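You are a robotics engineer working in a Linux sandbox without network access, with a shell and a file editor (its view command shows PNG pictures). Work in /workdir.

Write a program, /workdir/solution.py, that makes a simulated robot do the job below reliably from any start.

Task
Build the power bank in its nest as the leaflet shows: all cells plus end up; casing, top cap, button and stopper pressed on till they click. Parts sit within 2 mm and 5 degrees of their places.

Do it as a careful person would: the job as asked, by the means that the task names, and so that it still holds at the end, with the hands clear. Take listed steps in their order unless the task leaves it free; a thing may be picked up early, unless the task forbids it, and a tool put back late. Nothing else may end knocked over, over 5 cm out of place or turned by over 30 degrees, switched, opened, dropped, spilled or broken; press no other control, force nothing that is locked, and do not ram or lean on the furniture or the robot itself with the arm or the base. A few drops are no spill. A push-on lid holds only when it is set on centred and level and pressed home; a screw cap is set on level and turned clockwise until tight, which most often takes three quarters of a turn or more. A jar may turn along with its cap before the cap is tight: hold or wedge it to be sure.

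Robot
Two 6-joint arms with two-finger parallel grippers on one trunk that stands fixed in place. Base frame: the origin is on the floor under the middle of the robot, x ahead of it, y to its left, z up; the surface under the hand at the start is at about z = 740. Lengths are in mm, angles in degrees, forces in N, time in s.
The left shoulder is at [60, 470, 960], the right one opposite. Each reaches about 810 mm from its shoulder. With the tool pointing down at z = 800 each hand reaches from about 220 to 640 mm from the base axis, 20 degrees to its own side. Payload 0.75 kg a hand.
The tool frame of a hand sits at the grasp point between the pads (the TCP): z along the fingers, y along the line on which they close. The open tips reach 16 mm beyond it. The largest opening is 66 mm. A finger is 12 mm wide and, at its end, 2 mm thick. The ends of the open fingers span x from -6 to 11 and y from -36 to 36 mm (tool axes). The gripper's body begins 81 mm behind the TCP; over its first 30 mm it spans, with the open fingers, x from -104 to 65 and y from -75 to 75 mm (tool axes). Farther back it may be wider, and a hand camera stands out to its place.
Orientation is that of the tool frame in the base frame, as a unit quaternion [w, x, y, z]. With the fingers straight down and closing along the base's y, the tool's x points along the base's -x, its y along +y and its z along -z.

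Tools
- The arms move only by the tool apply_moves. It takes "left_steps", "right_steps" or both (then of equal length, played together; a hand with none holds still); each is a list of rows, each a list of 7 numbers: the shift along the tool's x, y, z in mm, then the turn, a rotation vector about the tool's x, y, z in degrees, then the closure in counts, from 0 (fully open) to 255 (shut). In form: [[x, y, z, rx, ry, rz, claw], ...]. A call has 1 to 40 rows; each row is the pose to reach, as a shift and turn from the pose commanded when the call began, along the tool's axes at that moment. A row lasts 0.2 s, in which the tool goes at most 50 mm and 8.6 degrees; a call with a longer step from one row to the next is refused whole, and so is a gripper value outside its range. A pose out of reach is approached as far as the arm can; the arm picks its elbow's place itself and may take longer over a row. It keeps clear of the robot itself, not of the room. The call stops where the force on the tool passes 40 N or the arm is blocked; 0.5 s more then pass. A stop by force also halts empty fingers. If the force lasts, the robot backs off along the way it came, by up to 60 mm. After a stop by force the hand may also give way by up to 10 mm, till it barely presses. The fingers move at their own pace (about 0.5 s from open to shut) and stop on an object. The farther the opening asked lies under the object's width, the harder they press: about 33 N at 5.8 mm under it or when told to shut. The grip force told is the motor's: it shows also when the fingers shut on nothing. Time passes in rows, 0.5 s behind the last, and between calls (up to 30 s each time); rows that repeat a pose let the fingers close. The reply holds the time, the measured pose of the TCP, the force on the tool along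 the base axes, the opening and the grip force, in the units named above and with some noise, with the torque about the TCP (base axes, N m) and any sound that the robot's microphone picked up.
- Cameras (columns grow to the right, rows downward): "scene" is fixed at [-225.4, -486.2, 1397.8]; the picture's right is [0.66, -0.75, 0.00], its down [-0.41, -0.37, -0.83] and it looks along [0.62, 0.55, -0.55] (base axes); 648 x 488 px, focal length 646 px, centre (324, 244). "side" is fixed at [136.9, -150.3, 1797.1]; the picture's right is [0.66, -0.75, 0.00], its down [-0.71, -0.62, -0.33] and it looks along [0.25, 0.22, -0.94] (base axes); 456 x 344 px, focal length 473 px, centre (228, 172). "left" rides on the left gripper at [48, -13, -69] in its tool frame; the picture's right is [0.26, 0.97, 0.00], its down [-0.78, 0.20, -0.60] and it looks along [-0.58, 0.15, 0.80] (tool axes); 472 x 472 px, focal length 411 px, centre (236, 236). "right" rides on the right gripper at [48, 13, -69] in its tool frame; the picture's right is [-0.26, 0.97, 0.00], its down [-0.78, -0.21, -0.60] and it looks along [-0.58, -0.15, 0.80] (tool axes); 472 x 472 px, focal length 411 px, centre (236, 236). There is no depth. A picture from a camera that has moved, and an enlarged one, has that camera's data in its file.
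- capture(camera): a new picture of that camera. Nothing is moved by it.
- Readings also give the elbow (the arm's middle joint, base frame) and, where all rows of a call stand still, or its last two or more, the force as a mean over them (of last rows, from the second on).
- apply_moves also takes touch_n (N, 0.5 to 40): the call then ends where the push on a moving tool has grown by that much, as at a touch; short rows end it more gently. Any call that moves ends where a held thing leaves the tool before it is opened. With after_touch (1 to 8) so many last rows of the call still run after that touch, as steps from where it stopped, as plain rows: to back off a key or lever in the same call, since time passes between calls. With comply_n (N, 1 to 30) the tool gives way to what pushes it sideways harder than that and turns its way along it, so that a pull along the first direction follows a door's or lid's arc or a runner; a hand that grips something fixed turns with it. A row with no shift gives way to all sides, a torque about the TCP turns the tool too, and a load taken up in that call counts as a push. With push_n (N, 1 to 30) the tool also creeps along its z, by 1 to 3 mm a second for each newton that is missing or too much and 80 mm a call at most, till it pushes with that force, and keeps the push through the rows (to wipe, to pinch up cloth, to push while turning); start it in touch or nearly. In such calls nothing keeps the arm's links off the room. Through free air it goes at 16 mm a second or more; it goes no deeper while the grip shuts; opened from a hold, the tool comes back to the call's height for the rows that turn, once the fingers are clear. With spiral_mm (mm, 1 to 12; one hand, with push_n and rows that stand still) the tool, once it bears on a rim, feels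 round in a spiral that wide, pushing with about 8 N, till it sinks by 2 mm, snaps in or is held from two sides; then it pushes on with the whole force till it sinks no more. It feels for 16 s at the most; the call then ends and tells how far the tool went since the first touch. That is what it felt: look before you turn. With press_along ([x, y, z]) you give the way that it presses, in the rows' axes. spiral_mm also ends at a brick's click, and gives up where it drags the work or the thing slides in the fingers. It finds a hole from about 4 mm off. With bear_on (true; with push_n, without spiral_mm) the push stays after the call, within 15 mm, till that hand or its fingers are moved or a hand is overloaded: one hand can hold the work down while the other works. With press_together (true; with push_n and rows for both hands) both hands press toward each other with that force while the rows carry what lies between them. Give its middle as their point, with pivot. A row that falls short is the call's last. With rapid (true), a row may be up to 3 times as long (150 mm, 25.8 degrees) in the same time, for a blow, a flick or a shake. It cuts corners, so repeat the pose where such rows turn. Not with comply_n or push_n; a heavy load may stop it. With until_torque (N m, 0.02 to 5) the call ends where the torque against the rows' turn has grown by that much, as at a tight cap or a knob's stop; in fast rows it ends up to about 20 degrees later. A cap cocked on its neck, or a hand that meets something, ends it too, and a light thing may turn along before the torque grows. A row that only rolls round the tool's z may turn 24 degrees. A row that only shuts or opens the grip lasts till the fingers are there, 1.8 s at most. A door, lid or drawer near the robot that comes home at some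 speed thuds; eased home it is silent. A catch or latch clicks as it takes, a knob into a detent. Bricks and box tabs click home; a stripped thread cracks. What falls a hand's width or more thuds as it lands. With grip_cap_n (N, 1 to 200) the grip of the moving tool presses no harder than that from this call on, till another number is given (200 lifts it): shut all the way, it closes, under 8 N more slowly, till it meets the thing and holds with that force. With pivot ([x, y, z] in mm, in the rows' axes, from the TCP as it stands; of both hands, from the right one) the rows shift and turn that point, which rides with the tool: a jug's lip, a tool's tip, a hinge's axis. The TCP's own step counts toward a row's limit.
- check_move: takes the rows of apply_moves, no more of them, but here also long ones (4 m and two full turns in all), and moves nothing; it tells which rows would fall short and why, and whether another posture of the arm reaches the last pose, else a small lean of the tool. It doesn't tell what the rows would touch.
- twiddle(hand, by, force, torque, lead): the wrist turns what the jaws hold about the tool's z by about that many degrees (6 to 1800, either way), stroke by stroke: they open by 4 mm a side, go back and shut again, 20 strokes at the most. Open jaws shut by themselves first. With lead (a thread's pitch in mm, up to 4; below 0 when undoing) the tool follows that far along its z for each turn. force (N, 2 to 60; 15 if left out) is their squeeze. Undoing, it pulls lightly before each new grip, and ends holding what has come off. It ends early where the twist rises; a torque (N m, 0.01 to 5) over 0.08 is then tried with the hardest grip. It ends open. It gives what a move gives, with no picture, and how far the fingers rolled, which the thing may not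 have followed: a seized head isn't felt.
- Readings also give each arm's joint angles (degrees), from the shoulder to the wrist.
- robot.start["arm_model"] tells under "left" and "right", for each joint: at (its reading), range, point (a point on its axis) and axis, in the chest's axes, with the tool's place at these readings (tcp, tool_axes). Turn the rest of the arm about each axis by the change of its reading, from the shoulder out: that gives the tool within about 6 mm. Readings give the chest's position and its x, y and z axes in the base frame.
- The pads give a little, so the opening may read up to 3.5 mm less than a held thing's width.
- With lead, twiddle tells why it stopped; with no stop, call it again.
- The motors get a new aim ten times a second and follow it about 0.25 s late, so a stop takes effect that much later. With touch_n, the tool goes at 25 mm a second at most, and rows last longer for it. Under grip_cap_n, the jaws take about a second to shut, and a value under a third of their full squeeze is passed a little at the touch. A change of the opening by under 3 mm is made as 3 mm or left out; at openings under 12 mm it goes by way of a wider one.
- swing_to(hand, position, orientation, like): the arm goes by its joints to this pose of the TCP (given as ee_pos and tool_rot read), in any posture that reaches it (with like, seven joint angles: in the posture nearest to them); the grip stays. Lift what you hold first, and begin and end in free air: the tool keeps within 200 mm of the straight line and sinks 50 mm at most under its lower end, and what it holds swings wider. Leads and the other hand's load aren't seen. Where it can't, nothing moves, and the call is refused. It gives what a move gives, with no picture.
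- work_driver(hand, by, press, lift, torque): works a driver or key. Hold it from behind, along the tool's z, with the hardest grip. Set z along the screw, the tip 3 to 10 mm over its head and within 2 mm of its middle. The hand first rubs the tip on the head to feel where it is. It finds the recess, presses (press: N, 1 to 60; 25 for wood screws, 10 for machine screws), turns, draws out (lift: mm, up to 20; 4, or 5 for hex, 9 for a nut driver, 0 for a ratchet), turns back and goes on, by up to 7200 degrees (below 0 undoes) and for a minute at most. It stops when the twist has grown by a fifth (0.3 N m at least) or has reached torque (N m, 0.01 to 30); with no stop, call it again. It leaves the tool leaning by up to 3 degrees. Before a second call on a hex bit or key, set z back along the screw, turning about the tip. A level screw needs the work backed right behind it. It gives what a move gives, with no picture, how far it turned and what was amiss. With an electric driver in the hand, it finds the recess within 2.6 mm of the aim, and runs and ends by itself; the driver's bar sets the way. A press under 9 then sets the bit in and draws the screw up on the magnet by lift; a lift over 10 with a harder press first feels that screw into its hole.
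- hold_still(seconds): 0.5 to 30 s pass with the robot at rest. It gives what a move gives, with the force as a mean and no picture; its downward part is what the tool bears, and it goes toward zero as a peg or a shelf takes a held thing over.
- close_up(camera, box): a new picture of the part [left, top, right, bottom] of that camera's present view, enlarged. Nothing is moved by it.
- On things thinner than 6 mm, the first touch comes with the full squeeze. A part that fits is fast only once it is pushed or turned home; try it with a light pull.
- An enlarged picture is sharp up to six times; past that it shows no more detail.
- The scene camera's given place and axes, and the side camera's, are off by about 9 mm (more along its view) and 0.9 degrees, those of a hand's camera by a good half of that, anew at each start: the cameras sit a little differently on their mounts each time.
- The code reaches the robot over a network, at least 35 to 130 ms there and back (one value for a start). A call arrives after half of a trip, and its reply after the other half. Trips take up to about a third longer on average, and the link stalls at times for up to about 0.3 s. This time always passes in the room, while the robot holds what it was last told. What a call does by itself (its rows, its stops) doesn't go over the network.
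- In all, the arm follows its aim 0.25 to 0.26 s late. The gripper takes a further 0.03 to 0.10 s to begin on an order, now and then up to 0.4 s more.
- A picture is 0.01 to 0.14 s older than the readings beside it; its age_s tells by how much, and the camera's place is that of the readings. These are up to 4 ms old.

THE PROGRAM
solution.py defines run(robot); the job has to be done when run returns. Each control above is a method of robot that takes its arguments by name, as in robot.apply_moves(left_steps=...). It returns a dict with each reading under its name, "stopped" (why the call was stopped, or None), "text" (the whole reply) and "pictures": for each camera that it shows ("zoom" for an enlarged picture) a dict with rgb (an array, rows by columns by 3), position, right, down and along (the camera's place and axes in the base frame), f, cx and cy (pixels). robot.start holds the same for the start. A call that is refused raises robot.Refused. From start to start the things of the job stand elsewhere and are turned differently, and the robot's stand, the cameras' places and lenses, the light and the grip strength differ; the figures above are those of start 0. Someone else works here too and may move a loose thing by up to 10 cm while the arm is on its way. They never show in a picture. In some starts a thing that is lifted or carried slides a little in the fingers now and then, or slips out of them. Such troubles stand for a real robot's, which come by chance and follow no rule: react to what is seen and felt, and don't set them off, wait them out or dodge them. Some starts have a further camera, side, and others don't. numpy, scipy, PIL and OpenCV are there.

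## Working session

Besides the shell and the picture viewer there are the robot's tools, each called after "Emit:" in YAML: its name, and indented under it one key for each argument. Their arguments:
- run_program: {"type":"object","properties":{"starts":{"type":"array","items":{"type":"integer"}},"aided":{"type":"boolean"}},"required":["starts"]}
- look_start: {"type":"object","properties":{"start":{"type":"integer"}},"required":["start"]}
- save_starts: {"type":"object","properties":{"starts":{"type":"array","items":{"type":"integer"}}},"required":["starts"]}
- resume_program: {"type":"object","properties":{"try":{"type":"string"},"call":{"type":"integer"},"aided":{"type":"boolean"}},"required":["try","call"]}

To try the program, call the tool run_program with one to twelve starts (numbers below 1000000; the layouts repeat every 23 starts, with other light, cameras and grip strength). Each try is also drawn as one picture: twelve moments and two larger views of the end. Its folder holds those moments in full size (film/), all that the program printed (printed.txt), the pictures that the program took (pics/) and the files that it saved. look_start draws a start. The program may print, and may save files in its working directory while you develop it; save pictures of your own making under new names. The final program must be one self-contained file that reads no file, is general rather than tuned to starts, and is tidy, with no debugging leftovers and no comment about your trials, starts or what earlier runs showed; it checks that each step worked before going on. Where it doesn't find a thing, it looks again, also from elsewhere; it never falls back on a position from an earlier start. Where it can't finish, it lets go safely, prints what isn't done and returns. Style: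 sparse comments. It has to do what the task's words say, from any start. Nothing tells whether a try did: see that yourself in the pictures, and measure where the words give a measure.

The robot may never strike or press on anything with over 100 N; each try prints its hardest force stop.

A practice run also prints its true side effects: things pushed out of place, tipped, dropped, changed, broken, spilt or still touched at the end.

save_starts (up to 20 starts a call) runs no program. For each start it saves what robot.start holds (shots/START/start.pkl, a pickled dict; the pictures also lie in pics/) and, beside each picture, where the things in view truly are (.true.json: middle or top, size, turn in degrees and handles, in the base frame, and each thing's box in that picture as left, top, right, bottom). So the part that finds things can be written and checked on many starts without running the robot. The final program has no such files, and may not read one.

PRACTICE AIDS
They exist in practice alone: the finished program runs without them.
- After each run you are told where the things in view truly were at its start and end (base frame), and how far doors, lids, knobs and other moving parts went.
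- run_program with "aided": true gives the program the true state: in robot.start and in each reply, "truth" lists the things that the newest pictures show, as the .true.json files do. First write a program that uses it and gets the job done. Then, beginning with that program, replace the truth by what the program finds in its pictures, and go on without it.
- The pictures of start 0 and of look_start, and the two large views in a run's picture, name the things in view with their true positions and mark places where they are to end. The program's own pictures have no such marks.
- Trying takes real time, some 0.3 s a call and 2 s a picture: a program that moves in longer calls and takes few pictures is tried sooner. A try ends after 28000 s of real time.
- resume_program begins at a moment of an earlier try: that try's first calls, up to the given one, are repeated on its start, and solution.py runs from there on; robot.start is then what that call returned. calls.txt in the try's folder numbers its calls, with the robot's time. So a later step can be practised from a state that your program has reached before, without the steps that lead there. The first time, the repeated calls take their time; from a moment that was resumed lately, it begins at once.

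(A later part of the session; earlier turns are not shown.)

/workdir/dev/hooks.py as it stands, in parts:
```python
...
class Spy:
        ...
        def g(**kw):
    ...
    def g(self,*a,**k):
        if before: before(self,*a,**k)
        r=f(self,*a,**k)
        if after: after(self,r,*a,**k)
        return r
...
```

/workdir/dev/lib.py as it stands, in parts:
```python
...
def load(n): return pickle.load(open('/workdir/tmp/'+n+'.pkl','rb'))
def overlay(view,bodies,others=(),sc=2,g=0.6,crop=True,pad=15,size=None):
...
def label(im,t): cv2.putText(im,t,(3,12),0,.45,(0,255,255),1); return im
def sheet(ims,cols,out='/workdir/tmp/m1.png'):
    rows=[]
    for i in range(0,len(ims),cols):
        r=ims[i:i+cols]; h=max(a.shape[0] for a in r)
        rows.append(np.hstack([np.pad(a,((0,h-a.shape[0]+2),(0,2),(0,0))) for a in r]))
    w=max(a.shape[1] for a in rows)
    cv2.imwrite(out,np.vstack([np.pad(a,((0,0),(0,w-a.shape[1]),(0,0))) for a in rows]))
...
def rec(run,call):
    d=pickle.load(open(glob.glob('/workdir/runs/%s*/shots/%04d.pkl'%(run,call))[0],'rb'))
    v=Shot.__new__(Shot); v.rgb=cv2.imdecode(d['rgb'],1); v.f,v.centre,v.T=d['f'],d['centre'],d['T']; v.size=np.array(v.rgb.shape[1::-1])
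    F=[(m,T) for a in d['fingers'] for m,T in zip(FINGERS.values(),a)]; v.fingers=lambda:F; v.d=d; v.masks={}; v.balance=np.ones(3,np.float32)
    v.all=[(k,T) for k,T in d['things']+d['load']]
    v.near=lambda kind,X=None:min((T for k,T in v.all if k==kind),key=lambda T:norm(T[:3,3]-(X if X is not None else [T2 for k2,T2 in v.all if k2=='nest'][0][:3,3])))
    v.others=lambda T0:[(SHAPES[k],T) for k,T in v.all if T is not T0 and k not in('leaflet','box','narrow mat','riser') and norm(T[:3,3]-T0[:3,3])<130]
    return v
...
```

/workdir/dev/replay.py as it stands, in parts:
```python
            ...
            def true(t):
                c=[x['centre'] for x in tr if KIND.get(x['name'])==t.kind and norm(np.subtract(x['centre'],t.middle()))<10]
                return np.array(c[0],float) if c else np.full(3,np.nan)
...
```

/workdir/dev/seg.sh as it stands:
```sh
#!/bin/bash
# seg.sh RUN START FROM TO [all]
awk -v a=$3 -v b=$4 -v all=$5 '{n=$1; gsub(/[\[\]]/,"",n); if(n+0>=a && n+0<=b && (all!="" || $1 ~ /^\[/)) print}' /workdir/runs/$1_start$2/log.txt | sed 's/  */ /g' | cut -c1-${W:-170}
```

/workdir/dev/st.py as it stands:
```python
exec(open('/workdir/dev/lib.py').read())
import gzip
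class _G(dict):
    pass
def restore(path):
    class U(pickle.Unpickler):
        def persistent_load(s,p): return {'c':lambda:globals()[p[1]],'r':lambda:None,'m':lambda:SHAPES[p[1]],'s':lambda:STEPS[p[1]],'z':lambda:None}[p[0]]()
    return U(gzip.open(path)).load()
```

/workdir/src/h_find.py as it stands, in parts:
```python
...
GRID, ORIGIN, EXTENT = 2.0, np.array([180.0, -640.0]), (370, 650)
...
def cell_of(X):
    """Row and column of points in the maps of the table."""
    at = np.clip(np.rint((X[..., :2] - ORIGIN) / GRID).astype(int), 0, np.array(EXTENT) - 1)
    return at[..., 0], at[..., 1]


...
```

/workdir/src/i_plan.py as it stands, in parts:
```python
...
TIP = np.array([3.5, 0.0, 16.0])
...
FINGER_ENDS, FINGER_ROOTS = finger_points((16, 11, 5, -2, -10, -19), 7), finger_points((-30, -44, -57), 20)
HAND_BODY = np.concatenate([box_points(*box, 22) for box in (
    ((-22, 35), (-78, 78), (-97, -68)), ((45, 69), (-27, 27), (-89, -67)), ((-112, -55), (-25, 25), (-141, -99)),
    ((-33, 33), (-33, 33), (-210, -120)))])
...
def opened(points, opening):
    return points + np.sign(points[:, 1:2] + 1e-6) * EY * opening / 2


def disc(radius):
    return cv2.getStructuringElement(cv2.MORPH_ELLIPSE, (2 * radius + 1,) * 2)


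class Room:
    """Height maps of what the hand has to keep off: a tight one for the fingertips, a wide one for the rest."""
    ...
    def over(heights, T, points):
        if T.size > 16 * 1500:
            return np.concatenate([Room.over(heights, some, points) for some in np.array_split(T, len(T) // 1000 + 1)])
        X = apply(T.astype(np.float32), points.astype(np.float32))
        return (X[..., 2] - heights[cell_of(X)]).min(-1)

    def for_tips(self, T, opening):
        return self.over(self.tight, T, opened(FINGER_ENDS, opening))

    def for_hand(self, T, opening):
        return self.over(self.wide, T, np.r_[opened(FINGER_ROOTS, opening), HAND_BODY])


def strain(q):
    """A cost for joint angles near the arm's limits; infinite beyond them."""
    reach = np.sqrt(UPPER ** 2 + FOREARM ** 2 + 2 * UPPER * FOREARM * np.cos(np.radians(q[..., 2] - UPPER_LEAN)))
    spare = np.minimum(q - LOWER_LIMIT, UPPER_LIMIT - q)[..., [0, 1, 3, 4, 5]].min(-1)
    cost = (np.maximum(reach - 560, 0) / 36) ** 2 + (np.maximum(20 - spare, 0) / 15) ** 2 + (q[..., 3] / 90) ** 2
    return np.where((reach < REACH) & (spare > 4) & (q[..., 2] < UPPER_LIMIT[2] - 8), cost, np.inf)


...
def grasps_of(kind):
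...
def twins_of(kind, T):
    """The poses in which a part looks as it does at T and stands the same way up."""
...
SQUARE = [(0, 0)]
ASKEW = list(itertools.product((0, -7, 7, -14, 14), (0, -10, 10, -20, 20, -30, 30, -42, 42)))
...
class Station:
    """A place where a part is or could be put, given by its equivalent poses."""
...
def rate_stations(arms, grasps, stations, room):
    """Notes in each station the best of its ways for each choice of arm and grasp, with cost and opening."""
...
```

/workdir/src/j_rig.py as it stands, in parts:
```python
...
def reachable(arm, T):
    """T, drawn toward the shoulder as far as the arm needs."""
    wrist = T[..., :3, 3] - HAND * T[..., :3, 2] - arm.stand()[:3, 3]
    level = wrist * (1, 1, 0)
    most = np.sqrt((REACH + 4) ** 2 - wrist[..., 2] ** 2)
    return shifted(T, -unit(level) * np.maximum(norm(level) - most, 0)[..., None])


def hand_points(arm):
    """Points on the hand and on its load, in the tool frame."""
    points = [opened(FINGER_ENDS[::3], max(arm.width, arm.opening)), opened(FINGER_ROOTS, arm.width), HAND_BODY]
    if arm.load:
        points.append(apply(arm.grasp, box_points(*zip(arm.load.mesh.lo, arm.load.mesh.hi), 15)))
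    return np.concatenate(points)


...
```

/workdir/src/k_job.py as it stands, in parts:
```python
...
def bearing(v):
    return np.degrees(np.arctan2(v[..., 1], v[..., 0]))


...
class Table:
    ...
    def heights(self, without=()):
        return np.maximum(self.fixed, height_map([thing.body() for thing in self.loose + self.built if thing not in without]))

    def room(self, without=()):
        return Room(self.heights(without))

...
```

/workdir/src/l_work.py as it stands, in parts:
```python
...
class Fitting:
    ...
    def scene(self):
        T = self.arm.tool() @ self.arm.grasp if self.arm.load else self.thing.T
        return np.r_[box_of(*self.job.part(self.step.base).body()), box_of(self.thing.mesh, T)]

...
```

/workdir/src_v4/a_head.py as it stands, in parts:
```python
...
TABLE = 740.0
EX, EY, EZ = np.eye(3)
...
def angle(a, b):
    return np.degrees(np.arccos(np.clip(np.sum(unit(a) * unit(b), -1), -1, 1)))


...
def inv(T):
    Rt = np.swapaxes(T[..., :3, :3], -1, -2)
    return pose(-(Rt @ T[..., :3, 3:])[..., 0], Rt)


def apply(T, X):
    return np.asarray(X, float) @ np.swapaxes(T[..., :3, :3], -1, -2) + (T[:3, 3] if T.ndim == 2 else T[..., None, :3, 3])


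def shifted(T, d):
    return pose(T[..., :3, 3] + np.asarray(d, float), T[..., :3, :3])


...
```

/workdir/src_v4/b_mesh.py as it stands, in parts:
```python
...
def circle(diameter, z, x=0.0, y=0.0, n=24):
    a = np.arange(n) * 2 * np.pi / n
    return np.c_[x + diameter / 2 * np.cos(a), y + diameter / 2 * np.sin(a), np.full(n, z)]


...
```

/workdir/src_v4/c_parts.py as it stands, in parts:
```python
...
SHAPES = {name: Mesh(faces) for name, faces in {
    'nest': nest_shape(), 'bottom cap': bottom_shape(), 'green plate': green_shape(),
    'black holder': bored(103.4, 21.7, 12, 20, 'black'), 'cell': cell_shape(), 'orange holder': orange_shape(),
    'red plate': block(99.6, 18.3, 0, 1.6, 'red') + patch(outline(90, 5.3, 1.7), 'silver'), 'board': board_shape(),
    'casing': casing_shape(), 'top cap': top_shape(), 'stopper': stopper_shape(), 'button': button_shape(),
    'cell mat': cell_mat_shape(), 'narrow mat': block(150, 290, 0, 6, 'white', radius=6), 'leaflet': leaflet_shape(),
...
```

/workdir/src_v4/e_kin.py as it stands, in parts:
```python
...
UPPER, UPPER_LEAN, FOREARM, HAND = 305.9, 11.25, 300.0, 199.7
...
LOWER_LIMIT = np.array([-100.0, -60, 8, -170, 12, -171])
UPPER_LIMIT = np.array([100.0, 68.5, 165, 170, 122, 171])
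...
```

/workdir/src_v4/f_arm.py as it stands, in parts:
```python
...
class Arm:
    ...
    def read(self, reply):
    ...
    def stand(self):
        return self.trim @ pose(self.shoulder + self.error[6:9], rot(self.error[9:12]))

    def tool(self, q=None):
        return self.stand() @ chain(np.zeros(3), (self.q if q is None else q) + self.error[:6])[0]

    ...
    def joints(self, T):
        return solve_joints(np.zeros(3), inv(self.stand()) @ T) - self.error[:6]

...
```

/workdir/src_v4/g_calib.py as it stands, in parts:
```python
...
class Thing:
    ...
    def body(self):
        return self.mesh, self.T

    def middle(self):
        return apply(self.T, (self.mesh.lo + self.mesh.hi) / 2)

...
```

View /workdir/tmp/m1.png

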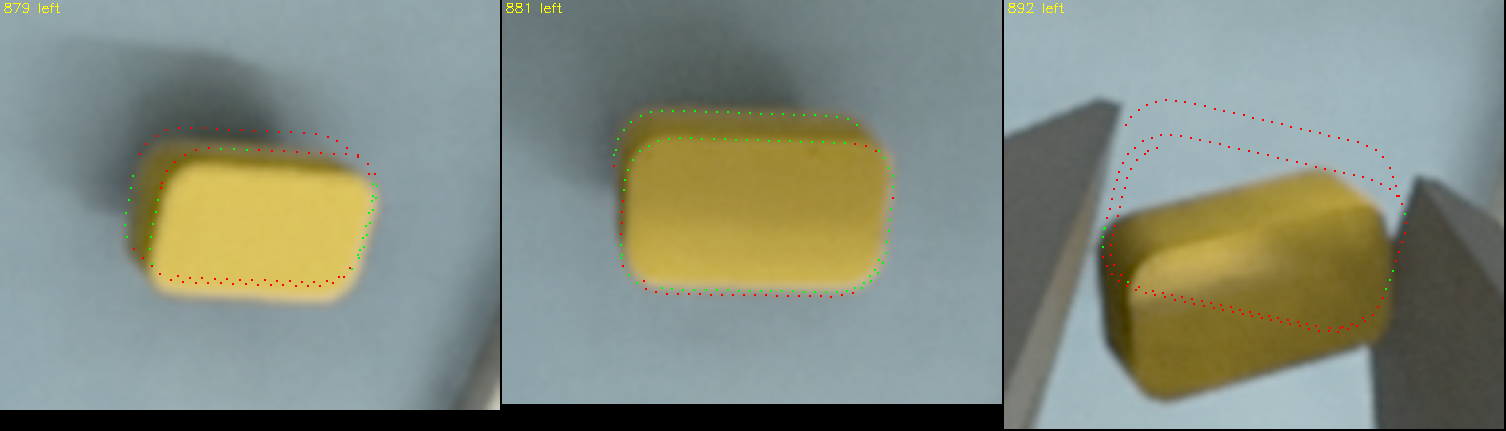

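```bash
cd /workdir; ls runs/034_start8/st | tr '\n' ' '; cat > tmp/t.py <<'E'
exec(open('/workdir/dev/st.py').read())
job=restore('/workdir/runs/034_start8/st/0384.pkl')
for t in job.furniture: print(t.kind,t.T[:3,3].round(),bearing(t.T[:3,0]).round())
c=[t for t in job.loose if t.kind=='cell'][0]; print(c.T, c.can_wait)
H=job.heights([c]); im=cv2.applyColorMap(np.clip((H-740)*2,0,255).astype(np.uint8),cv2.COLORMAP_JET)
i=cell_of(c.middle()); cv2.circle(im,(int(i[1]),int(i[0])),4,(255,255,255),1)
cv2.imwrite('/workdir/tmp/m1.png',cv2.resize(im[::-1,::-1],None,fx=2,fy=2,interpolation=cv2.INTER_NEAREST))
grasps=grasps_of('cell'); room=Room(H); free=Room(np.full(EXTENT,TABLE,np.float32))
arm=job.arms[1]
for nm,r in (('room',room),('free',free)):
  for sk in (SQUARE,ASKEW):
    st=Station(twins_of('cell',c.T),skews=sk); rate_stations(job.arms,grasps,[st],r)
    k=np.argsort(st.cost)[:4]; print(nm,len(sk),st.cost[k],[(apply(grasps[j%len(grasps)].T,TIP).round(),grasps[j%len(grasps)].T[:3,2].round(2),(st.ways[st.way[j]][0]@grasps[j%len(grasps)].T)[:3,2].round(2)) for j in k[:2]])
print(arm.stand()[:3,3],arm.error)
E
OMP_NUM_THREADS=1 timeout 200 python3 tmp/t.py | cut -c1-320
```

```text
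0000.pkl 0043.pkl 0047.pkl 0051.pkl 0053.pkl 0056.pkl 0066.pkl 0075.pkl 0085.pkl 0088.pkl 0107.pkl 0116.pkl 0137.pkl 0147.pkl 0183.pkl 0194.pkl 0224.pkl 0234.pkl 0255.pkl 0259.pkl 0271.pkl 0294.pkl 0305.pkl 0331.pkl 0335.pkl 0347.pkl 0356.pkl 0365.pkl 0384.pkl 0408.pkl 0413.pkl 0429.pkl 0453.pkl 0458.pkl 0462.pkl 0486.pkl 0488.pkl 0511.pkl 0513.pkl 0536.pkl 0559.pkl 0563.pkl 0586.pkl 0588.pkl 0611.pkl 0613.pkl 0636.pkl 0639.pkl 0662.pkl 0685.pkl 0687.pkl nest [488. -26. 750.] -90.0
cell mat [ 454. -226.  740.] -87.0
narrow mat [444. 220. 740.] -90.0
leaflet [632. -24. 740.] -90.0
box [ 698. -418.  740.] -87.0Traceback (most recent call last):
  File "/workdir/tmp/t.py", line 4, in <module>
    c=[t for t in job.loose if t.kind=='cell'][0]; print(c.T, c.can_wait)
      ~~~~~~~~~~~~~~~~~~~~~~~~~~~~~~~~~~~~~~~~^^^
IndexError: list index out of range
```

View /workdir/tmp/m1.png

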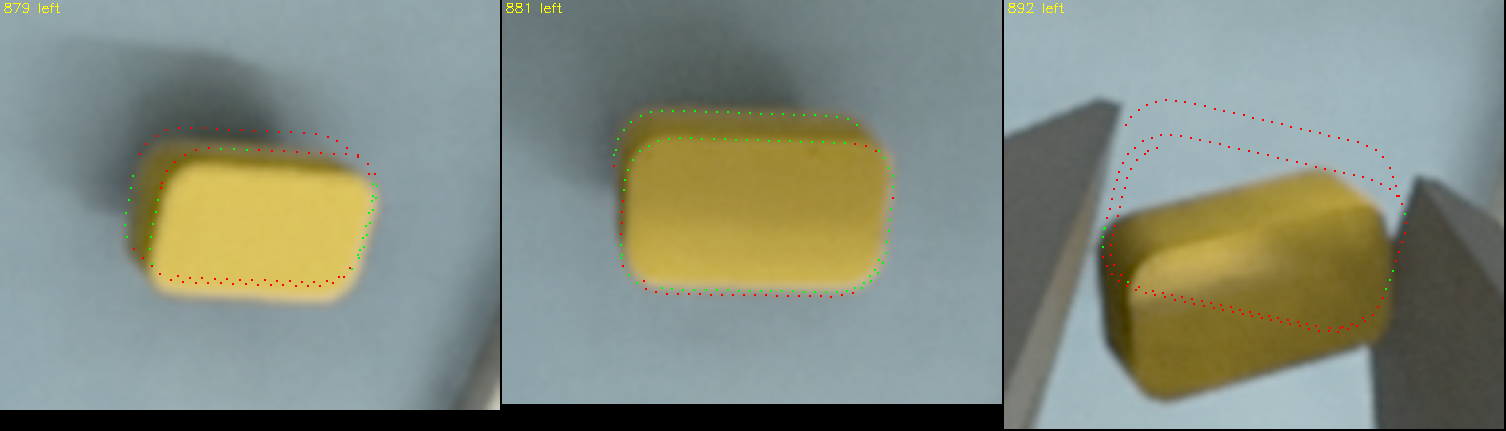

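```bash
cd /workdir; sed -i 's/0384/0365/; s/c=\[t for t in job.loose if t.kind==.cell.\]\[0\]/c=max((t for t in job.loose if t.kind=="cell"),key=lambda t:t.T[0,3])/' tmp/t.py; OMP_NUM_THREADS=1 timeout 200 python3 tmp/t.py | cut -c1-420; grep -a -m3 -E "cell" runs/034_start8/printed.txt | head -3
```

```text
nest [488. -26. 750.] -90.0
cell mat [ 454. -226.  740.] -87.0
narrow mat [444. 220. 740.] -90.0
leaflet [632. -24. 740.] -90.0
box [ 698. -418.  740.] -87.0
[[   1.      0.      0.01  728.29]
 [  -0.      1.      0.   -272.19]
 [  -0.01   -0.      1.    741.12]
 [   0.      0.      0.      1.  ]] True
room 1 [inf inf inf inf] [(array([ 2.,  0., 50.]), array([0.71, 0.  , 0.71]), array([ 0.71, -0.  ,  0.7 ])), (array([ 2.,  0., 60.]), array([0.71, 0.  , 0.71]), array([ 0.71, -0.  ,  0.7 ]))]
room 45 [inf inf inf inf] [(array([ 2.,  0., 50.]), array([0.71, 0.  , 0.71]), array([ 0.71, -0.  ,  0.7 ])), (array([ 2.,  0., 60.]), array([0.71, 0.  , 0.71]), array([ 0.71, -0.  ,  0.7 ]))]
free 1 [0.55 0.59 0.6  0.67] [(array([-2.,  0., 45.]), array([-0.64,  0.  , -0.77]), array([ 0.55,  0.32, -0.77])), (array([-2.,  0., 46.]), array([-0.71,  0.  , -0.71]), array([ 0.7 , -0.  , -0.71]))]
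free 45 [0.55 0.59 0.6  0.67] [(array([-2.,  0., 45.]), array([-0.64,  0.  , -0.77]), array([ 0.55,  0.32, -0.77])), (array([-2.,  0., 46.]), array([-0.71,  0.  , -0.71]), array([ 0.7 , -0.  , -0.71]))]
[  59.46 -469.59  959.46] [ 0.06 -0.02 -0.43 -0.3   0.92  2.36 -0.54  0.41 -0.54  0.06  0.33  0.    1.47 -0.36 -3.61 -0.28 -0.49 -0.02]
```

View /workdir/tmp/m1.png

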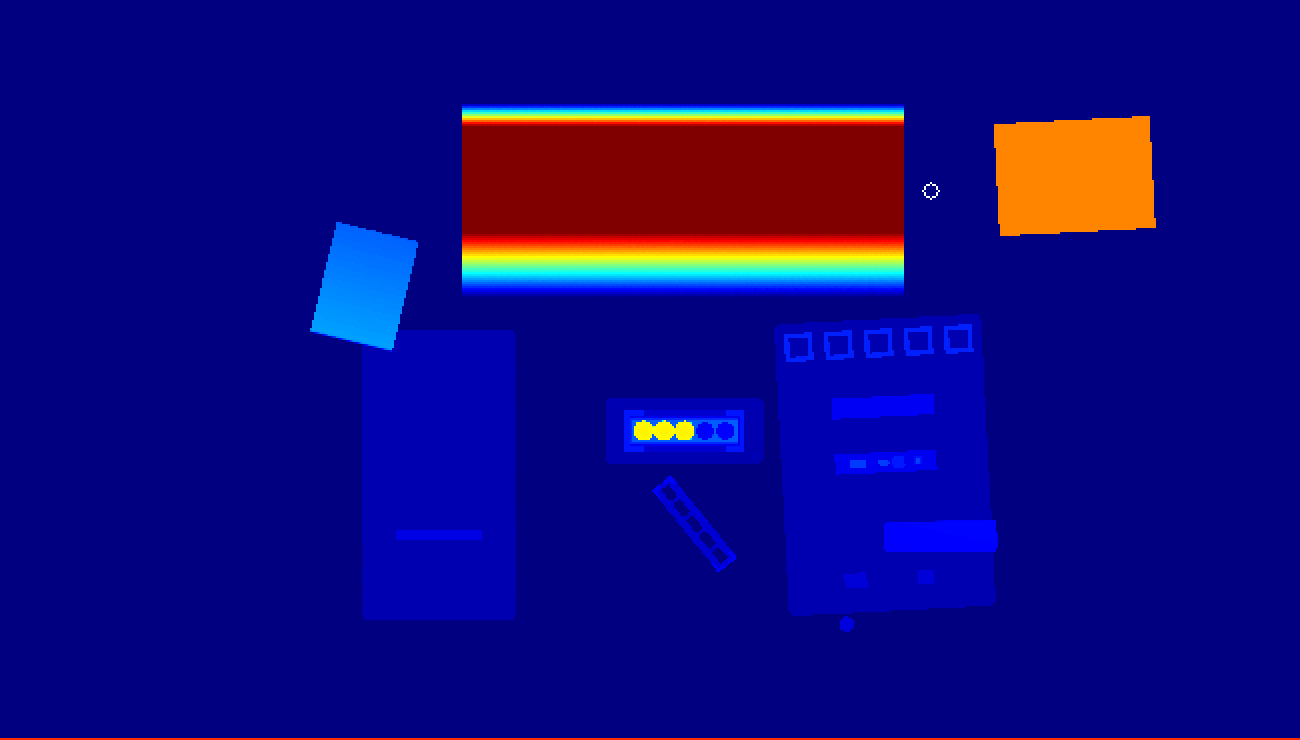

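```bash
cd /workdir; cat > tmp/t.py <<'E'
exec(open('/workdir/dev/st.py').read())
job=restore('/workdir/runs/034_start8/st/0365.pkl')
c=max((t for t in job.loose if t.kind=="cell"),key=lambda t:t.T[0,3])
H=job.heights([c]); room=Room(H); arm=job.arms[1]
grasps=grasps_of('cell')
T=np.array([P@g.T for P in twins_of('cell',c.T) for g in grasps])
ok=(T[:,2,2]<-.45)&(np.abs(T[:,2,1])<.45); T=T[ok]; s=strain(arm.joints(T)); T=T[np.isfinite(s)]; s=s[np.isfinite(s)]
back=shifted(T,-22*T[:,:3,2])
roots=room.over(room.wide,T,opened(FINGER_ROOTS,32)); body=room.over(room.wide,T,HAND_BODY); rb=room.for_hand(back,32); tips=room.for_tips(T,25)
r2=room.over(room.tight,T,opened(FINGER_ROOTS,25)); b2=room.over(room.tight,T,HAND_BODY)
m=np.minimum(np.minimum(roots,body),rb)
for k in np.argsort(-m)[:12]: print('head %.0f lean %.0f camup %.1f tipz %.0f'%(bearing(T[k,:3,2]),angle(T[k,:3,2],-EZ),T[k,2,0],apply(T[k],TIP)[2]),'strain %.1f roots %.0f body %.0f back %.0f tips %.0f | tight %.0f %.0f'%(s[k],roots[k],body[k],rb[k],tips[k],r2[k],b2[k]))
print(GRID,HAND,LOWER_LIMIT,UPPER_LIMIT)
E
OMP_NUM_THREADS=1 timeout 200 python3 tmp/t.py | cut -c1-220; python3 - <<'E'
import json
d=json.load(open(sorted(__import__('glob').glob('/workdir/shots/8/pics/*scene.true.json'))[0]))
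for t in (d if isinstance(d,list) else d.get('things',d)):
    if 'cell' not in t['name'] and ('leaf' in t['name'] or 'box' in t['name'] or 'sheet' in t['name']): print(t)
E
ls shots/8/pics
```

```text
head 45 lean 45 camup 0.7 tipz 797 strain 0.8 roots -21 body 3 back -5 tips 53 | tight -15 3
head 45 lean 50 camup 0.8 tipz 797 strain 0.8 roots -25 body -4 back -11 tips 53 | tight -21 -4
head 45 lean 50 camup -0.8 tipz 797 strain 0.9 roots -22 body -25 back -8 tips 53 | tight -21 -16
head 45 lean 45 camup -0.7 tipz 797 strain 1.0 roots -16 body -26 back -2 tips 53 | tight -16 -17
head 45 lean 55 camup 0.8 tipz 797 strain 1.0 roots -29 body -10 back -16 tips 53 | tight -26 -10
head 45 lean 45 camup 0.7 tipz 787 strain 1.0 roots -31 body -7 back -15 tips 43 | tight -25 -7
head 45 lean 60 camup 0.9 tipz 797 strain 1.3 roots -33 body -18 back -22 tips 53 | tight -32 -18
head 45 lean 55 camup -0.8 tipz 797 strain 1.0 roots -27 body -34 back -14 tips 53 | tight -27 -24
head 45 lean 50 camup 0.8 tipz 787 strain 1.0 roots -35 body -14 back -21 tips 43 | tight -31 -14
head 45 lean 50 camup -0.8 tipz 787 strain 1.0 roots -32 body -35 back -18 tips 43 | tight -31 -26
head 45 lean 45 camup -0.7 tipz 787 strain 1.1 roots -26 body -36 back -12 tips 43 | tight -26 -27
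head 45 lean 45 camup -0.7 tipz 777 strain 1.2 roots -36 body -37 back -22 tips 33 | tight -36 -37
2.0 199.7 [-100.  -60.    8. -170.   12. -171.] [100.   68.5 165.  170.  122.  171. ]
000_left.json
000_left.png
000_left.true.json
000_right.json
000_right.png
000_right.true.json
000_scene.json
000_scene.png
000_scene.true.json
000_side.json
000_side.png
000_side.true.json
```

```bash
cd /workdir; cat > tmp/t.py <<'E'
exec(open('/workdir/dev/st.py').read())
job=restore('/workdir/runs/034_start8/st/0365.pkl')
c=max((t for t in job.loose if t.kind=="cell"),key=lambda t:t.T[0,3])
H=job.heights([c]); room=Room(H); arm=job.arms[1]
grasps=grasps_of('cell')
for mg in (5,4,3,2,1):
  room.wide=cv2.dilate(H,disc(mg))
  for sk in (SQUARE,ASKEW):
    st=Station(twins_of('cell',c.T),skews=sk); rate_stations(job.arms,grasps,[st],room)
    k=np.argsort(st.cost)[:3]; print(mg,len(sk),np.isfinite(st.cost).sum(),st.cost[k],[(apply(grasps[j%len(grasps)].T,TIP).round()[2],st.ways[st.way[j]][1],(st.ways[st.way[j]][0]@grasps[j%len(grasps)].T)[:3,2].round(2)) for j in k[:1]])
E
OMP_NUM_THREADS=1 timeout 200 python3 tmp/t.py | cut -c1-220; ls runs/034_start8/shots | head -40 | tr '\n' ' '; python3 - <<'E'
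import cv2,pickle,numpy as np
a=cv2.imread('/workdir/shots/8/pics/000_scene.png'); b=cv2.imread('/workdir/shots/8/pics/000_side.png')
d=[cv2.imdecode(pickle.load(open('/workdir/runs/034_start8/shots/%04d.pkl'%c,'rb'))['rgb'],1)[...,::-1] for c in (637,)]
b=cv2.resize(b,None,fx=488/344,fy=488/344)
cv2.imwrite('/workdir/tmp/m1.png',np.hstack([a,b[:488],cv2.resize(d[0],(488,488))]))
E
```

```text
5 1 0 [inf inf inf] [(np.float64(50.0), (0, 0), array([ 0.71, -0.  ,  0.7 ]))]
5 45 0 [inf inf inf] [(np.float64(50.0), (0, 0), array([ 0.71, -0.  ,  0.7 ]))]
4 1 0 [inf inf inf] [(np.float64(50.0), (0, 0), array([ 0.71, -0.  ,  0.7 ]))]
4 45 0 [inf inf inf] [(np.float64(50.0), (0, 0), array([ 0.71, -0.  ,  0.7 ]))]
3 1 0 [inf inf inf] [(np.float64(50.0), (0, 0), array([ 0.71, -0.  ,  0.7 ]))]
3 45 0 [inf inf inf] [(np.float64(50.0), (0, 0), array([ 0.71, -0.  ,  0.7 ]))]
2 1 0 [inf inf inf] [(np.float64(50.0), (0, 0), array([ 0.71, -0.  ,  0.7 ]))]
2 45 2 [ 6.42 10.89   inf] [(np.float64(55.0), (14, -10), array([ 0.15,  0.55, -0.82]))]
1 1 0 [inf inf inf] [(np.float64(50.0), (0, 0), array([ 0.71, -0.  ,  0.7 ]))]
1 45 4 [4.79 5.2  5.4 ] [(np.float64(55.0), (14, 0), array([ 0.28,  0.5 , -0.82]))]
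0005.pkl 0006.pkl 0008.pkl 0009.pkl 0011.pkl 0012.pkl 0014.pkl 0015.pkl 0017.pkl 0018.pkl 0020.pkl 0021.pkl 0023.pkl 0025.pkl 0028.pkl 0030.pkl 0032.pkl 0034.pkl 0036.pkl 0038.pkl 0040.pkl 0043.pkl 0045.pkl 0047.pkl 0049.pkl 0051.pkl 0053.pkl 0056.pkl 0060.pkl 0062.pkl 0068.pkl 0070.pkl 0078.pkl 0080.pkl 0087.pkl 0091.pkl 0092.pkl 0094.pkl 0095.pkl 0097.pkl Traceback (most recent call last):
  File "<stdin>", line 3, in <module>
FileNotFoundError: [Errno 2] No such file or directory: '/workdir/runs/034_start8/shots/0637.pkl'
```

```bash
cd /workdir; python3 - <<'E'
import cv2,pickle,numpy as np,glob
a=cv2.imread('/workdir/shots/8/pics/000_scene.png'); b=cv2.imread('/workdir/shots/8/pics/000_side.png')
b=cv2.resize(b,None,fx=488/344,fy=488/344)
cv2.imwrite('/workdir/tmp/a.png',np.hstack([a,b[:488]]))
print([f[-8:-4] for f in sorted(glob.glob('runs/034_start8/shots/06[2-4]*'))])
E
OMP_NUM_THREADS=1 timeout 100 python3 - <<'E'
exec(open('/workdir/dev/lib.py').read())
ims=[]
for c in (639,6,18,9):
    v=rec('034_start8',c); B=[(SHAPES[k],T) for k,T in rec('034_start8',639).all if k in('box','leaflet')]
    ims.append(label(overlay(v,B,[],crop=False,size=640),str(c)))
a=cv2.imread('/workdir/tmp/a.png'); sheet(ims,2); m=cv2.imread('/workdir/tmp/m1.png'); cv2.imwrite('/workdir/tmp/m1.png',np.vstack([a[:,:1284],m[:700]]))
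E
```

```text
['0620', '0621', '0623', '0624', '0626', '0627', '0629', '0630', '0632', '0633', '0635', '0636', '0639', '0641', '0643', '0646', '0647', '0649']
```

View /workdir/tmp/m1.png

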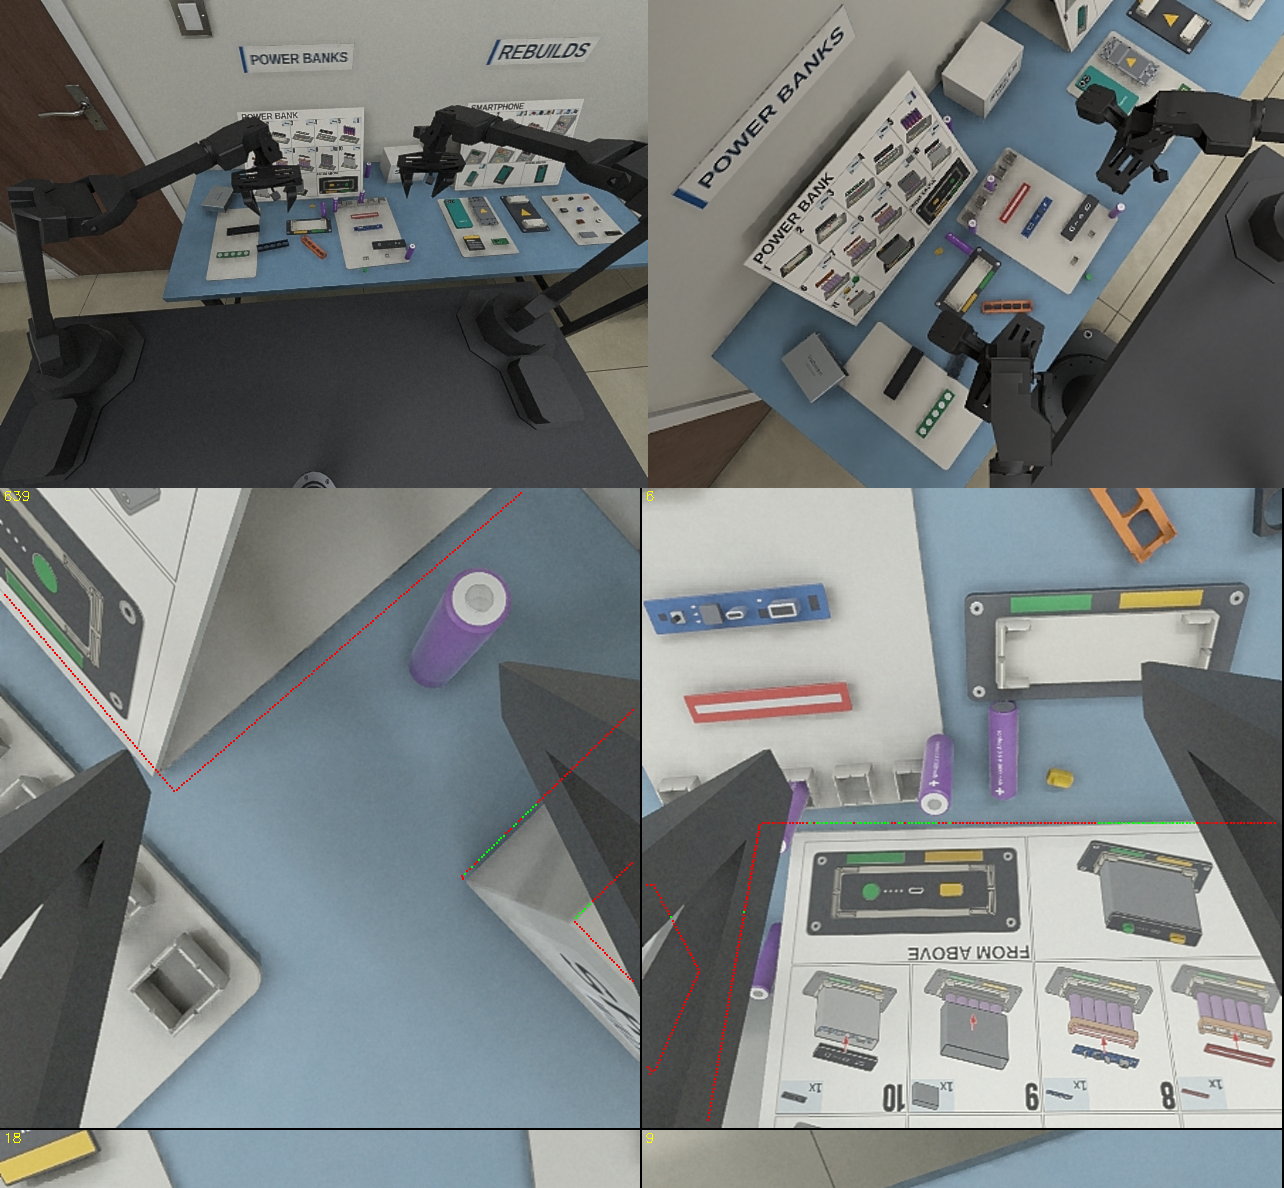

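```bash
cd /workdir; dev/seg.sh 034 30 530 586 | cut -c1-170 | head -40; echo; grep -nE "TROUBLE|ABANDON|BUILT" runs/034_start4/log.txt | cut -c1-150 | tail -14
```

```text
[532] locate casing s0.43 n304 moved [ 2.3 -6.9 4.1 -1.2 -0.9 -0.4] [523.4 159.5 762.8] yaw -90.0 tilt 88.9 TRUE [525, 163, 754] yaw -90 tilt 90
[532] PICK casing left cost 16.2 ASIDE [320. 236. 754.] at [-54.5 7. 4.2] z [0. 0.69 0.72] 15.1 15.1
[535] locate casing s0.39 n332 moved [-0.2 -0.8 1.4 -0.9 -0. -0. ] [523.3 158.7 764.2] yaw -90.0 tilt 88.9 TRUE [525, 163, 754] yaw -90 tilt 90
[541] GRIPPED 1.1 33.1 want 1.1
[543] locate casing s0.53 n119 moved [-10.2 2. -3.1 1.8 3.7 -0.2] [492.3 151.6 855.4] yaw -109.5 tilt 92.3 TRUE [508, 148, 852] yaw -110 tilt 91
[543] PUT casing
[543] TROUBLE Trouble('no way for the arm') in ['deliver', 'put_down', 'travel', 'course']
[545] locate casing s0.41 n117 moved [-0.2 -0.6 -0. 0.2 -0.1 0.5] [492.5 150.7 881.8] yaw -109.2 tilt 92.0 TRUE [508, 148, 878] yaw -110 tilt 90
[545] PUT casing
[547] locate casing s0.47 n125 moved [ 0.1 1. -1.2 3.5 -0.8 0. ] [304. 202.3 774.8] yaw 165.5 tilt 93.9 TRUE [305, 188, 772] yaw 165 tilt 94
[552] PICK casing left cost 5.8 ASIDE [300. 200. 740.] at [-54.5 7. 77.8] z [ 0. 0.69 -0.72] 15.1 15.1
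[555] locate casing s0.58 n275 moved [ -0.9 -13.8 0. -0.1 -0.4 -0.9] [301. 185.8 754.3] yaw 164.1 tilt 90.0 TRUE [303, 186, 754] yaw 164 tilt 90
[555] PICK casing left cost 6.1 ASIDE [300. 200. 740.] at [-54.5 7. 78.6] z [ 0. 0.75 -0.66] 15.1 15.1
[558] locate casing s0.55 n319 moved [ 0.4 -0.4 0.3 -0. -0.1 -0.2] [301.3 185.4 754.5] yaw 164.0 tilt 90.0 TRUE [303, 186, 754] yaw 164 tilt 90
[563] GRIPPED 0.6 31.9 want 1.1
[565] locate casing s0.42 n74 moved [ 0.1 0.1 -0.9 -0.7 -0.2 0.2] [300.2 186.5 776. ] yaw 164.7 tilt 90.1 TRUE [304, 187, 778] yaw 164 tilt 90
[565] PUT casing
[567] locate casing s0.47 n71 moved [-0.1 -0.1 -0.4 1.2 0.9 -0.9] [299.5 201.2 805.2] yaw 29.4 tilt 2.1 TRUE [303, 201, 804] yaw 30 tilt 1
[572] PICK casing left cost 2.5 last at [ 0. 0. 64.9] z [-0.17 0. -0.98] 42.4 42.4
[575] locate casing s0.44 n389 moved [ 2.3 -0.5 -0.6 0.2 -0.8 0.9] [300.9 201.8 780.4] yaw -149.1 tilt 0.8 TRUE [303, 202, 781] yaw 31 tilt 0
[581] GRIPPED 28.3 32.5 want 28.4
[583] locate casing s0.61 n323 moved [-1.6 0.9 0.1 0.8 1.2 -1.1] [300.4 201.4 804.7] yaw -149.4 tilt 0.6 TRUE [304, 201, 806] yaw 31 tilt 0
[584] TROUBLE Trouble('the arm was stopped: stopped in row 7 (left hand): the held thing left the tool; the commanded pose is now the measured one') in ['approach', 'trav
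[585] TROUBLE Lost('the casing has slipped out') in ['deliver']

354:[308] BUILT cell 5 sim 453 real 597 cpu 43 mem 258
401:[344] BUILT cell 6 sim 502 real 657 cpu 46 mem 258
451:[382] BUILT cell 7 sim 552 real 724 cpu 48 mem 258
495:[415] BUILT cell 8 sim 597 real 786 cpu 51 mem 258
552:[460] BUILT orange holder 9 sim 653 real 886 cpu 56 mem 258
701:[580] TROUBLE Trouble('the red plate does not go in') in ['deliver', 'run', 'put_in', 'enter']
846:[696] TROUBLE Trouble('the red plate does not go in') in ['deliver', 'run', 'put_in', 'enter']
849:[698] ABANDON
909:[760] BUILT red plate 10 sim 930 real 1432 cpu 96 mem 347
953:[793] BUILT board 11 sim 973 real 1502 cpu 99 mem 347
1078:[895] BUILT casing 12 sim 1100 real 1701 cpu 106 mem 347
1156:[957] BUILT top cap 13 sim 1185 real 1842 cpu 111 mem 347
1205:[995] BUILT button 14 sim 1233 real 1908 cpu 113 mem 347
1281:[1058] BUILT stopper 15 sim 1329 real 2034 cpu 119 mem 347
```

```bash
cd /workdir; cat > tmp/t.py <<'E'
exec(open('/workdir/dev/st.py').read())
import glob
f=[p for p in sorted(glob.glob('/workdir/runs/034_start30/st/*')) if 535<int(p[-8:-4])<548]; print(f)
job=restore(f[-1]); leg=job.leg; arm=leg.arm
print(arm.name,arm.q,arm.tool()[:3,3],leg.end[:3,3])
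goal=arm.joints(reachable(arm, shifted(leg.end, 25 * EZ) @ inv(arm.grasp))); print(goal, arm.tool(goal)[:3,3])
room=job.room(); pts=hand_points(arm)
for q in (arm.q,goal): print(room.over(room.wide,arm.tool(q),pts))
path=np.linspace(arm.q,goal,12); T=arm.tool(path); print(T[:,:3,3].round()); print(room.over(room.wide,T,pts))
E
OMP_NUM_THREADS=1 timeout 200 python3 tmp/t.py | cut -c1-220
```

```text
['/workdir/runs/034_start30/st/0541.pkl', '/workdir/runs/034_start30/st/0543.pkl']
left [ -34.97   17.03  122.46  113.07   10.59 -130.14] [476.2  216.8  865.48] [320.5  235.51 754.2 ]
[-18.26  37.14 107.23 -58.78  61.96 137.65] [367.16 204.33 788.41]
8.841947474294102
24.999974854048332
[[476. 217. 865.]
 [491. 246. 856.]
 [495. 277. 841.]
 [489. 306. 822.]
 [473. 328. 802.]
 [449. 341. 782.]
 [421. 341. 765.]
 [393. 329. 754.]
 [370. 306. 750.]
 [356. 274. 754.]
 [355. 238. 767.]
 [367. 204. 788.]]
[  8.84 -20.97 -32.13 -14.68 -49.39 -71.29 -80.15 -71.12 -62.74 -45.01 -14.32  25.  ]
```

```bash
cd /workdir; W=150 dev/seg.sh 034 4 461 530 all | cut -c1-150 | head -100
```

```text
 461 t658 l n15 [251.8, 428.6, 992.6] F [4.9, -1.7, 0.7] w 66.0 0.1 
 462 t662 r n17 [498.4, -192.4, 856.2] F [1.9, 1.7, 0.5] w 65.6 0.1 
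 463 t663 r n0 [498.4, -192.7, 856.3] F [-0.5, -1.2, -1.4] w 65.6 0.1 
[464] locate red plate s0.95 n474 moved [-0. -0.4 0.1 0. -0.1 -0.1] [ 489.7 -160.7 753.9] yaw -95.6 tilt 0.1 TRUE [489, -160, 754] yaw -96 tilt 0
 465 t665 r n6 [498.3, -207.2, 791.4] F [2.1, 0.0, 1.9] w 65.6 0.0 
 467 t667 r n1 [497.9, -207.3, 790.9] F [0.8, 0.1, -1.0] w 32.6 0.1 
 468 t668 r n5 [500.1, -193.2, 773.1] F [-5.9, -1.6, 2.3] w 32.6 0.1 
 469 t669 r n1 [500.6, -192.9, 772.4] F [-0.5, 1.2, 0.5] w 18.2 5.0 {'grip_cap_n': 5}
[469] GRIPPED 18.2 5.0 want 18.3
 470 t671 r n5 [498.2, -193.5, 794.3] F [3.0, 0.9, -4.2] w 18.2 4.6 
[471] locate red plate s0.83 n379 moved [-0.3 -0.5 0.7 0.9 -1.2 -0.3] [ 487.8 -162. 774.9] yaw -95.8 tilt 1.5 TRUE [487, -161, 776] yaw -95 tilt 3
 472 t675 r n15 [519.0, 38.4, 876.9] F [2.2, 1.9, 2.6] w 18.2 5.0 
 473 t676 r n0 [518.9, 38.5, 875.9] F [7.8, 5.5, -0.5] w 18.2 5.3 
[474] locate red plate s0.77 n380 moved [ 0. 0.1 0.2 0.1 -0.3 0. ] [511.6 69.9 853.1] yaw -89.7 tilt 1.4 TRUE [513, 71, 854] yaw -89 tilt 2
[474] stack 1 s0.61 n142 guide [-0.3 0.3 -0. ] [-0. 0.1 0.1] r [-0.2 0. 0. 0.1 -0. -0.1]
[474] LOOK red plate h [31.1 31.4 29.5 29.8] off [[4.9, 4.9], [22.1, 22.5]]
 475 t677 r n4 [496.6, 43.6, 868.0] F [10.8, 9.0, -2.2] w 18.2 4.9 
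 476 t679 r n4 [497.9, 44.3, 858.2] F [-4.3, -3.2, 1.2] w 18.2 4.8 
 477 t682 l n15 [368.6, 79.1, 914.6] F [-4.6, 6.3, -0.2] w 66.0 0.1 
[479] locate red plate s0.58 n788 moved [ 0.3 0.2 0.8 -1.9 -0.8 0.4] [489.3 75.6 835.3] yaw -89.6 tilt 2.6 TRUE [491, 76, 835] yaw -90 tilt 2
[479] stack 2 s0.45 n334 guide [-0.4 0.6 0.1] [-0. 0.2 -0. ] r [-0.3 -0.5 0.2 0.1 -0.3 -0.1] l [ 0.4 0.2 -0.1 0.1 0. -0. ]
[479] LOOK red plate h [10.8 11.3 14. 14.5] off [[-0.5, -0.6], [-0.2, 0.2]]
 480 t685 r n4 [498.2, 42.4, 850.1] F [2.9, 2.8, 2.4] w 18.2 4.5 
 481 t686 r n1 [498.7, 42.6, 849.9] F [-10.0, -7.4, 1.3] w 18.2 5.1 
 482 t686 r n1 [498.8, 42.6, 850.0] F [-9.3, -8.1, 0.3] w 18.2 4.6 
 483 t687 r n1 [498.7, 43.4, 849.8] F [-11.2, -7.8, 1.9] w 18.2 5.1 
 484 t688 r n1 [499.9, 43.0, 850.3] F [8.5, 6.5, -0.4] w 18.2 5.2 
 485 t689 r n1 [500.6, 43.1, 850.1] F [7.2, 5.5, -1.8] w 18.2 5.0 
 486 t689 r n1 [500.6, 44.3, 854.5] F [-8.0, -6.5, -0.4] w 18.2 5.3 
 487 t690 r n1 [499.9, 44.1, 852.4] F [-4.9, -4.1, -0.6] w 18.2 5.3 
 488 t691 r n1 [499.3, 44.7, 852.3] F [-4.3, -3.1, -0.4] w 18.2 5.1 
 489 t692 r n1 [499.9, 43.8, 851.7] F [-7.4, -6.8, -1.6] w 18.2 5.4 
 490 t692 r n1 [500.0, 43.9, 852.0] F [-2.2, -2.9, 0.3] w 18.2 4.8 
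[490] DIP
 491 t694 r n3 [500.7, 44.0, 849.3] F [5.7, 3.8, 5.8] w 18.2 5.5 
[493] locate red plate s0.51 n778 moved [ 0. -0.2 0.2 0. 0.5 -0.1] [491. 75.6 828.1] yaw -90.1 tilt 0.1 TRUE [493, 76, 827] yaw -90 tilt 0
[493] stack 2 s0.39 n298 guide [-0.6 0.9 0. ] [-0.1 0.3 0. ] r [-0.3 -0.7 0.2 0.1 -0.3 -0.1] l [ 0.5 0.2 -0.1 0.1 -0. -0. ]
[493] LOOK red plate h [5.1 5.1 5. 5.1] off [[-0.3, -0.3], [1.4, 1.1]]
 494 t696 r n3 [502.0, 44.5, 854.3] F [3.3, 2.3, -3.3] w 18.2 5.1 
 495 t696 r n0 [501.8, 45.2, 854.7] F [6.2, 5.5, -0.9] w 18.2 5.3 
[497] locate red plate s0.56 n789 moved [-0. -0. -0. 0. -0.8 0.1] [492.5 77. 833.5] yaw -90.1 tilt 1.0 TRUE [494, 78, 833] yaw -90 tilt 1
[497] stack 2 s0.26 n360 guide [-0.6 0.9 -0.1] [-0.1 0.2 -0. ] r [-0.3 -0.7 0.3 0.1 -0.3 -0.1] l [ 0.4 0.2 -0. 0.1 -0.1 -0. ]
[497] LOOK red plate h [11. 11.4 10.3 10.7] off [[-1.8, -1.7], [2.7, 2.4]]
 498 t698 r n3 [500.0, 43.7, 851.9] F [-9.9, -7.8, 0.3] w 18.2 5.0 
[498] DIP
 499 t699 r n3 [499.9, 43.7, 849.5] F [-9.9, -8.4, 4.7] w 18.2 4.7 
[501] locate red plate s0.57 n777 moved [ 0.2 0.2 0.4 -0.1 1.1 -0.1] [490.9 75.1 828.4] yaw -90.4 tilt 1.4 TRUE [492, 76, 828] yaw -90 tilt 1
[501] stack 2 s0.32 n258 guide [-0.6 1.5 0.2] [-0.1 0.4 -0.1] r [-0.2 -0.1 0.2 0.2 -0.3 -0.1] l [ 0.4 0.1 -0.1 0.1 -0.1 -0. ]
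[501] LOOK red plate h [5.3 5. 5.4 5. ] off [[0.0, 0.1], [0.9, 0.3]]
 502 t702 r n3 [501.1, 43.6, 854.8] F [5.3, 3.2, -4.2] w 18.2 4.9 
 503 t702 r n0 [500.8, 44.0, 857.1] F [-7.0, -4.9, -1.4] w 18.2 5.1 
[505] locate red plate s0.59 n788 moved [-0. 0.1 0.1 0.1 -0.6 0.1] [492.3 75.8 836. ] yaw -90.4 tilt 0.6 TRUE [493, 76, 835] yaw -90 tilt 0
[505] stack 2 s0.33 n373 guide [-0.6 1.4 0.1] [-0. 0.3 -0.1] r [-0.1 -0.2 0.2 0.2 -0.3 -0.1] l [ 0.5 0.2 -0.1 0.1 -0.1 -0. ]
[505] LOOK red plate h [13.5 13.4 12.9 12.9] off [[-0.5, -0.4], [2.0, 1.4]]
 506 t704 r n3 [498.5, 43.8, 849.5] F [5.1, 3.0, 4.1] w 18.2 5.2 
 507 t705 r n1 [498.6, 43.7, 849.6] F [1.9, 0.5, 0.6] w 18.2 4.8 
 508 t706 r n1 [498.4, 43.9, 850.0] F [7.3, 5.7, 0.2] w 18.2 5.7 
 509 t706 r n1 [498.4, 43.8, 849.9] F [4.7, 4.0, -0.4] w 18.2 5.4 
 510 t707 r n1 [498.4, 43.8, 849.9] F [6.0, 4.5, -0.3] w 18.2 5.0 
 511 t708 r n1 [498.4, 43.8, 849.9] F [2.1, 2.6, -0.1] w 18.2 5.2 
 512 t709 r n1 [498.4, 43.8, 849.9] F [2.9, 1.6, -0.2] w 18.2 5.7 
 513 t710 r n1 [498.9, 43.8, 849.8] F [8.4, 5.6, 0.4] w 18.2 5.2 
[513] DIP
 514 t710 r n2 [498.8, 43.8, 849.5] F [-8.2, -6.8, 2.3] w 18.2 4.8 
[516] locate red plate s0.60 n788 moved [-0.2 -0.3 -0.5 0. 0.7 -0. ] [490. 75.3 827.7] yaw -90.2 tilt 1.3 TRUE [491, 76, 828] yaw -90 tilt 0
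[516] stack 2 s0.41 n246 guide [-0.4 0.8 0.1] [-0.1 0.3 -0.4] r [-0.2 -0.4 0.1 0.2 -0.3 -0.1] l [ 0.4 0.1 -0.1 0.1 -0.1 -0. ]
[516] LOOK red plate h [5.4 5.2 5.1 4.8] off [[-0.0, -0.1], [-0.5, -0.2]]
 517 t712 r n3 [499.3, 43.5, 856.9] F [1.7, 1.6, -2.9] w 18.2 5.7 
 518 t713 r n0 [499.4, 44.1, 857.3] F [7.6, 6.9, -0.2] w 18.2 4.9 
[520] locate red plate s0.63 n791 moved [ 0. 0.2 -0.2 -0.1 -0.5 -0. ] [490.2 75.9 835.8] yaw -89.8 tilt 0.5 TRUE [491, 77, 836] yaw -90 tilt 1
[520] stack 2 s0.29 n375 guide [-0.4 0.7 -0.1] [-0.1 0.6 -0.4] r [-0.2 -0.4 0.1 0.2 -0.3 -0.1] l [ 0.4 0.2 -0.1 0.1 -0.1 -0. ]
[520] LOOK red plate h [13.5 13.7 12.6 12.7] off [[-0.7, -0.9], [-0.1, 0.8]]
 521 t715 r n3 [499.5, 43.3, 852.7] F [-7.7, -5.6, 1.2] w 18.2 5.5 
 522 t716 r n1 [501.1, 44.4, 851.1] F [-3.8, -3.4, 1.4] w 18.2 5.3 
 523 t717 r n1 [499.8, 43.6, 850.4] F [11.2, 9.8, -2.4] w 18.2 4.9 
[523] DIP
 524 t718 r n2 [500.4, 44.2, 849.2] F [-9.5, -8.5, 3.1] w 18.2 5.5 
[526] locate red plate s0.51 n777 moved [ 0.1 0.1 0.5 -0.1 0. 0. ] [491.1 75.9 828.1] yaw -90.6 tilt 0.5 TRUE [493, 77, 828] yaw -91 tilt 0
[526] stack 2 s0.37 n291 guide [-1. 1.2 0. ] [-0.2 0.8 -0.4] r [-0.2 -0.5 0.1 0.2 -0.3 -0.1] l [ 0.5 0.1 -0.1 0.1 -0.1 -0. ]
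[526] LOOK red plate h [5.1 5.2 5. 5.1] off [[-0.2, -0.1], [1.4, 0.9]]
 527 t720 r n3 [501.3, 44.4, 853.0] F [-1.3, -0.2, -4.3] w 18.2 5.3 
 528 t720 r n0 [501.3, 45.0, 853.6] F [5.9, 5.8, 0.1] w 18.2 5.3 
[530] locate red plate s0.55 n785 moved [ 0. 0.2 0.2 0.2 -0.5 0. ] [492.4 77. 832.6] yaw -90.5 tilt 0.4 TRUE [494, 78, 832] yaw -91 tilt 0
[530] stack 2 s0.25 n340 guide [-1. 1.1 -0. ] [-0.1 0.7 -0.4] r [-0.2 -0.4 0.2 0.2 -0.3 -0.1] l [ 0.5 0.1 -0.1 0.1 -0.1 -0. ]
[530] LOOK red plate h [ 9.9 10.2 9.3 9.7] off [[-1.3, -1.3], [2.4, 2.2]]
```

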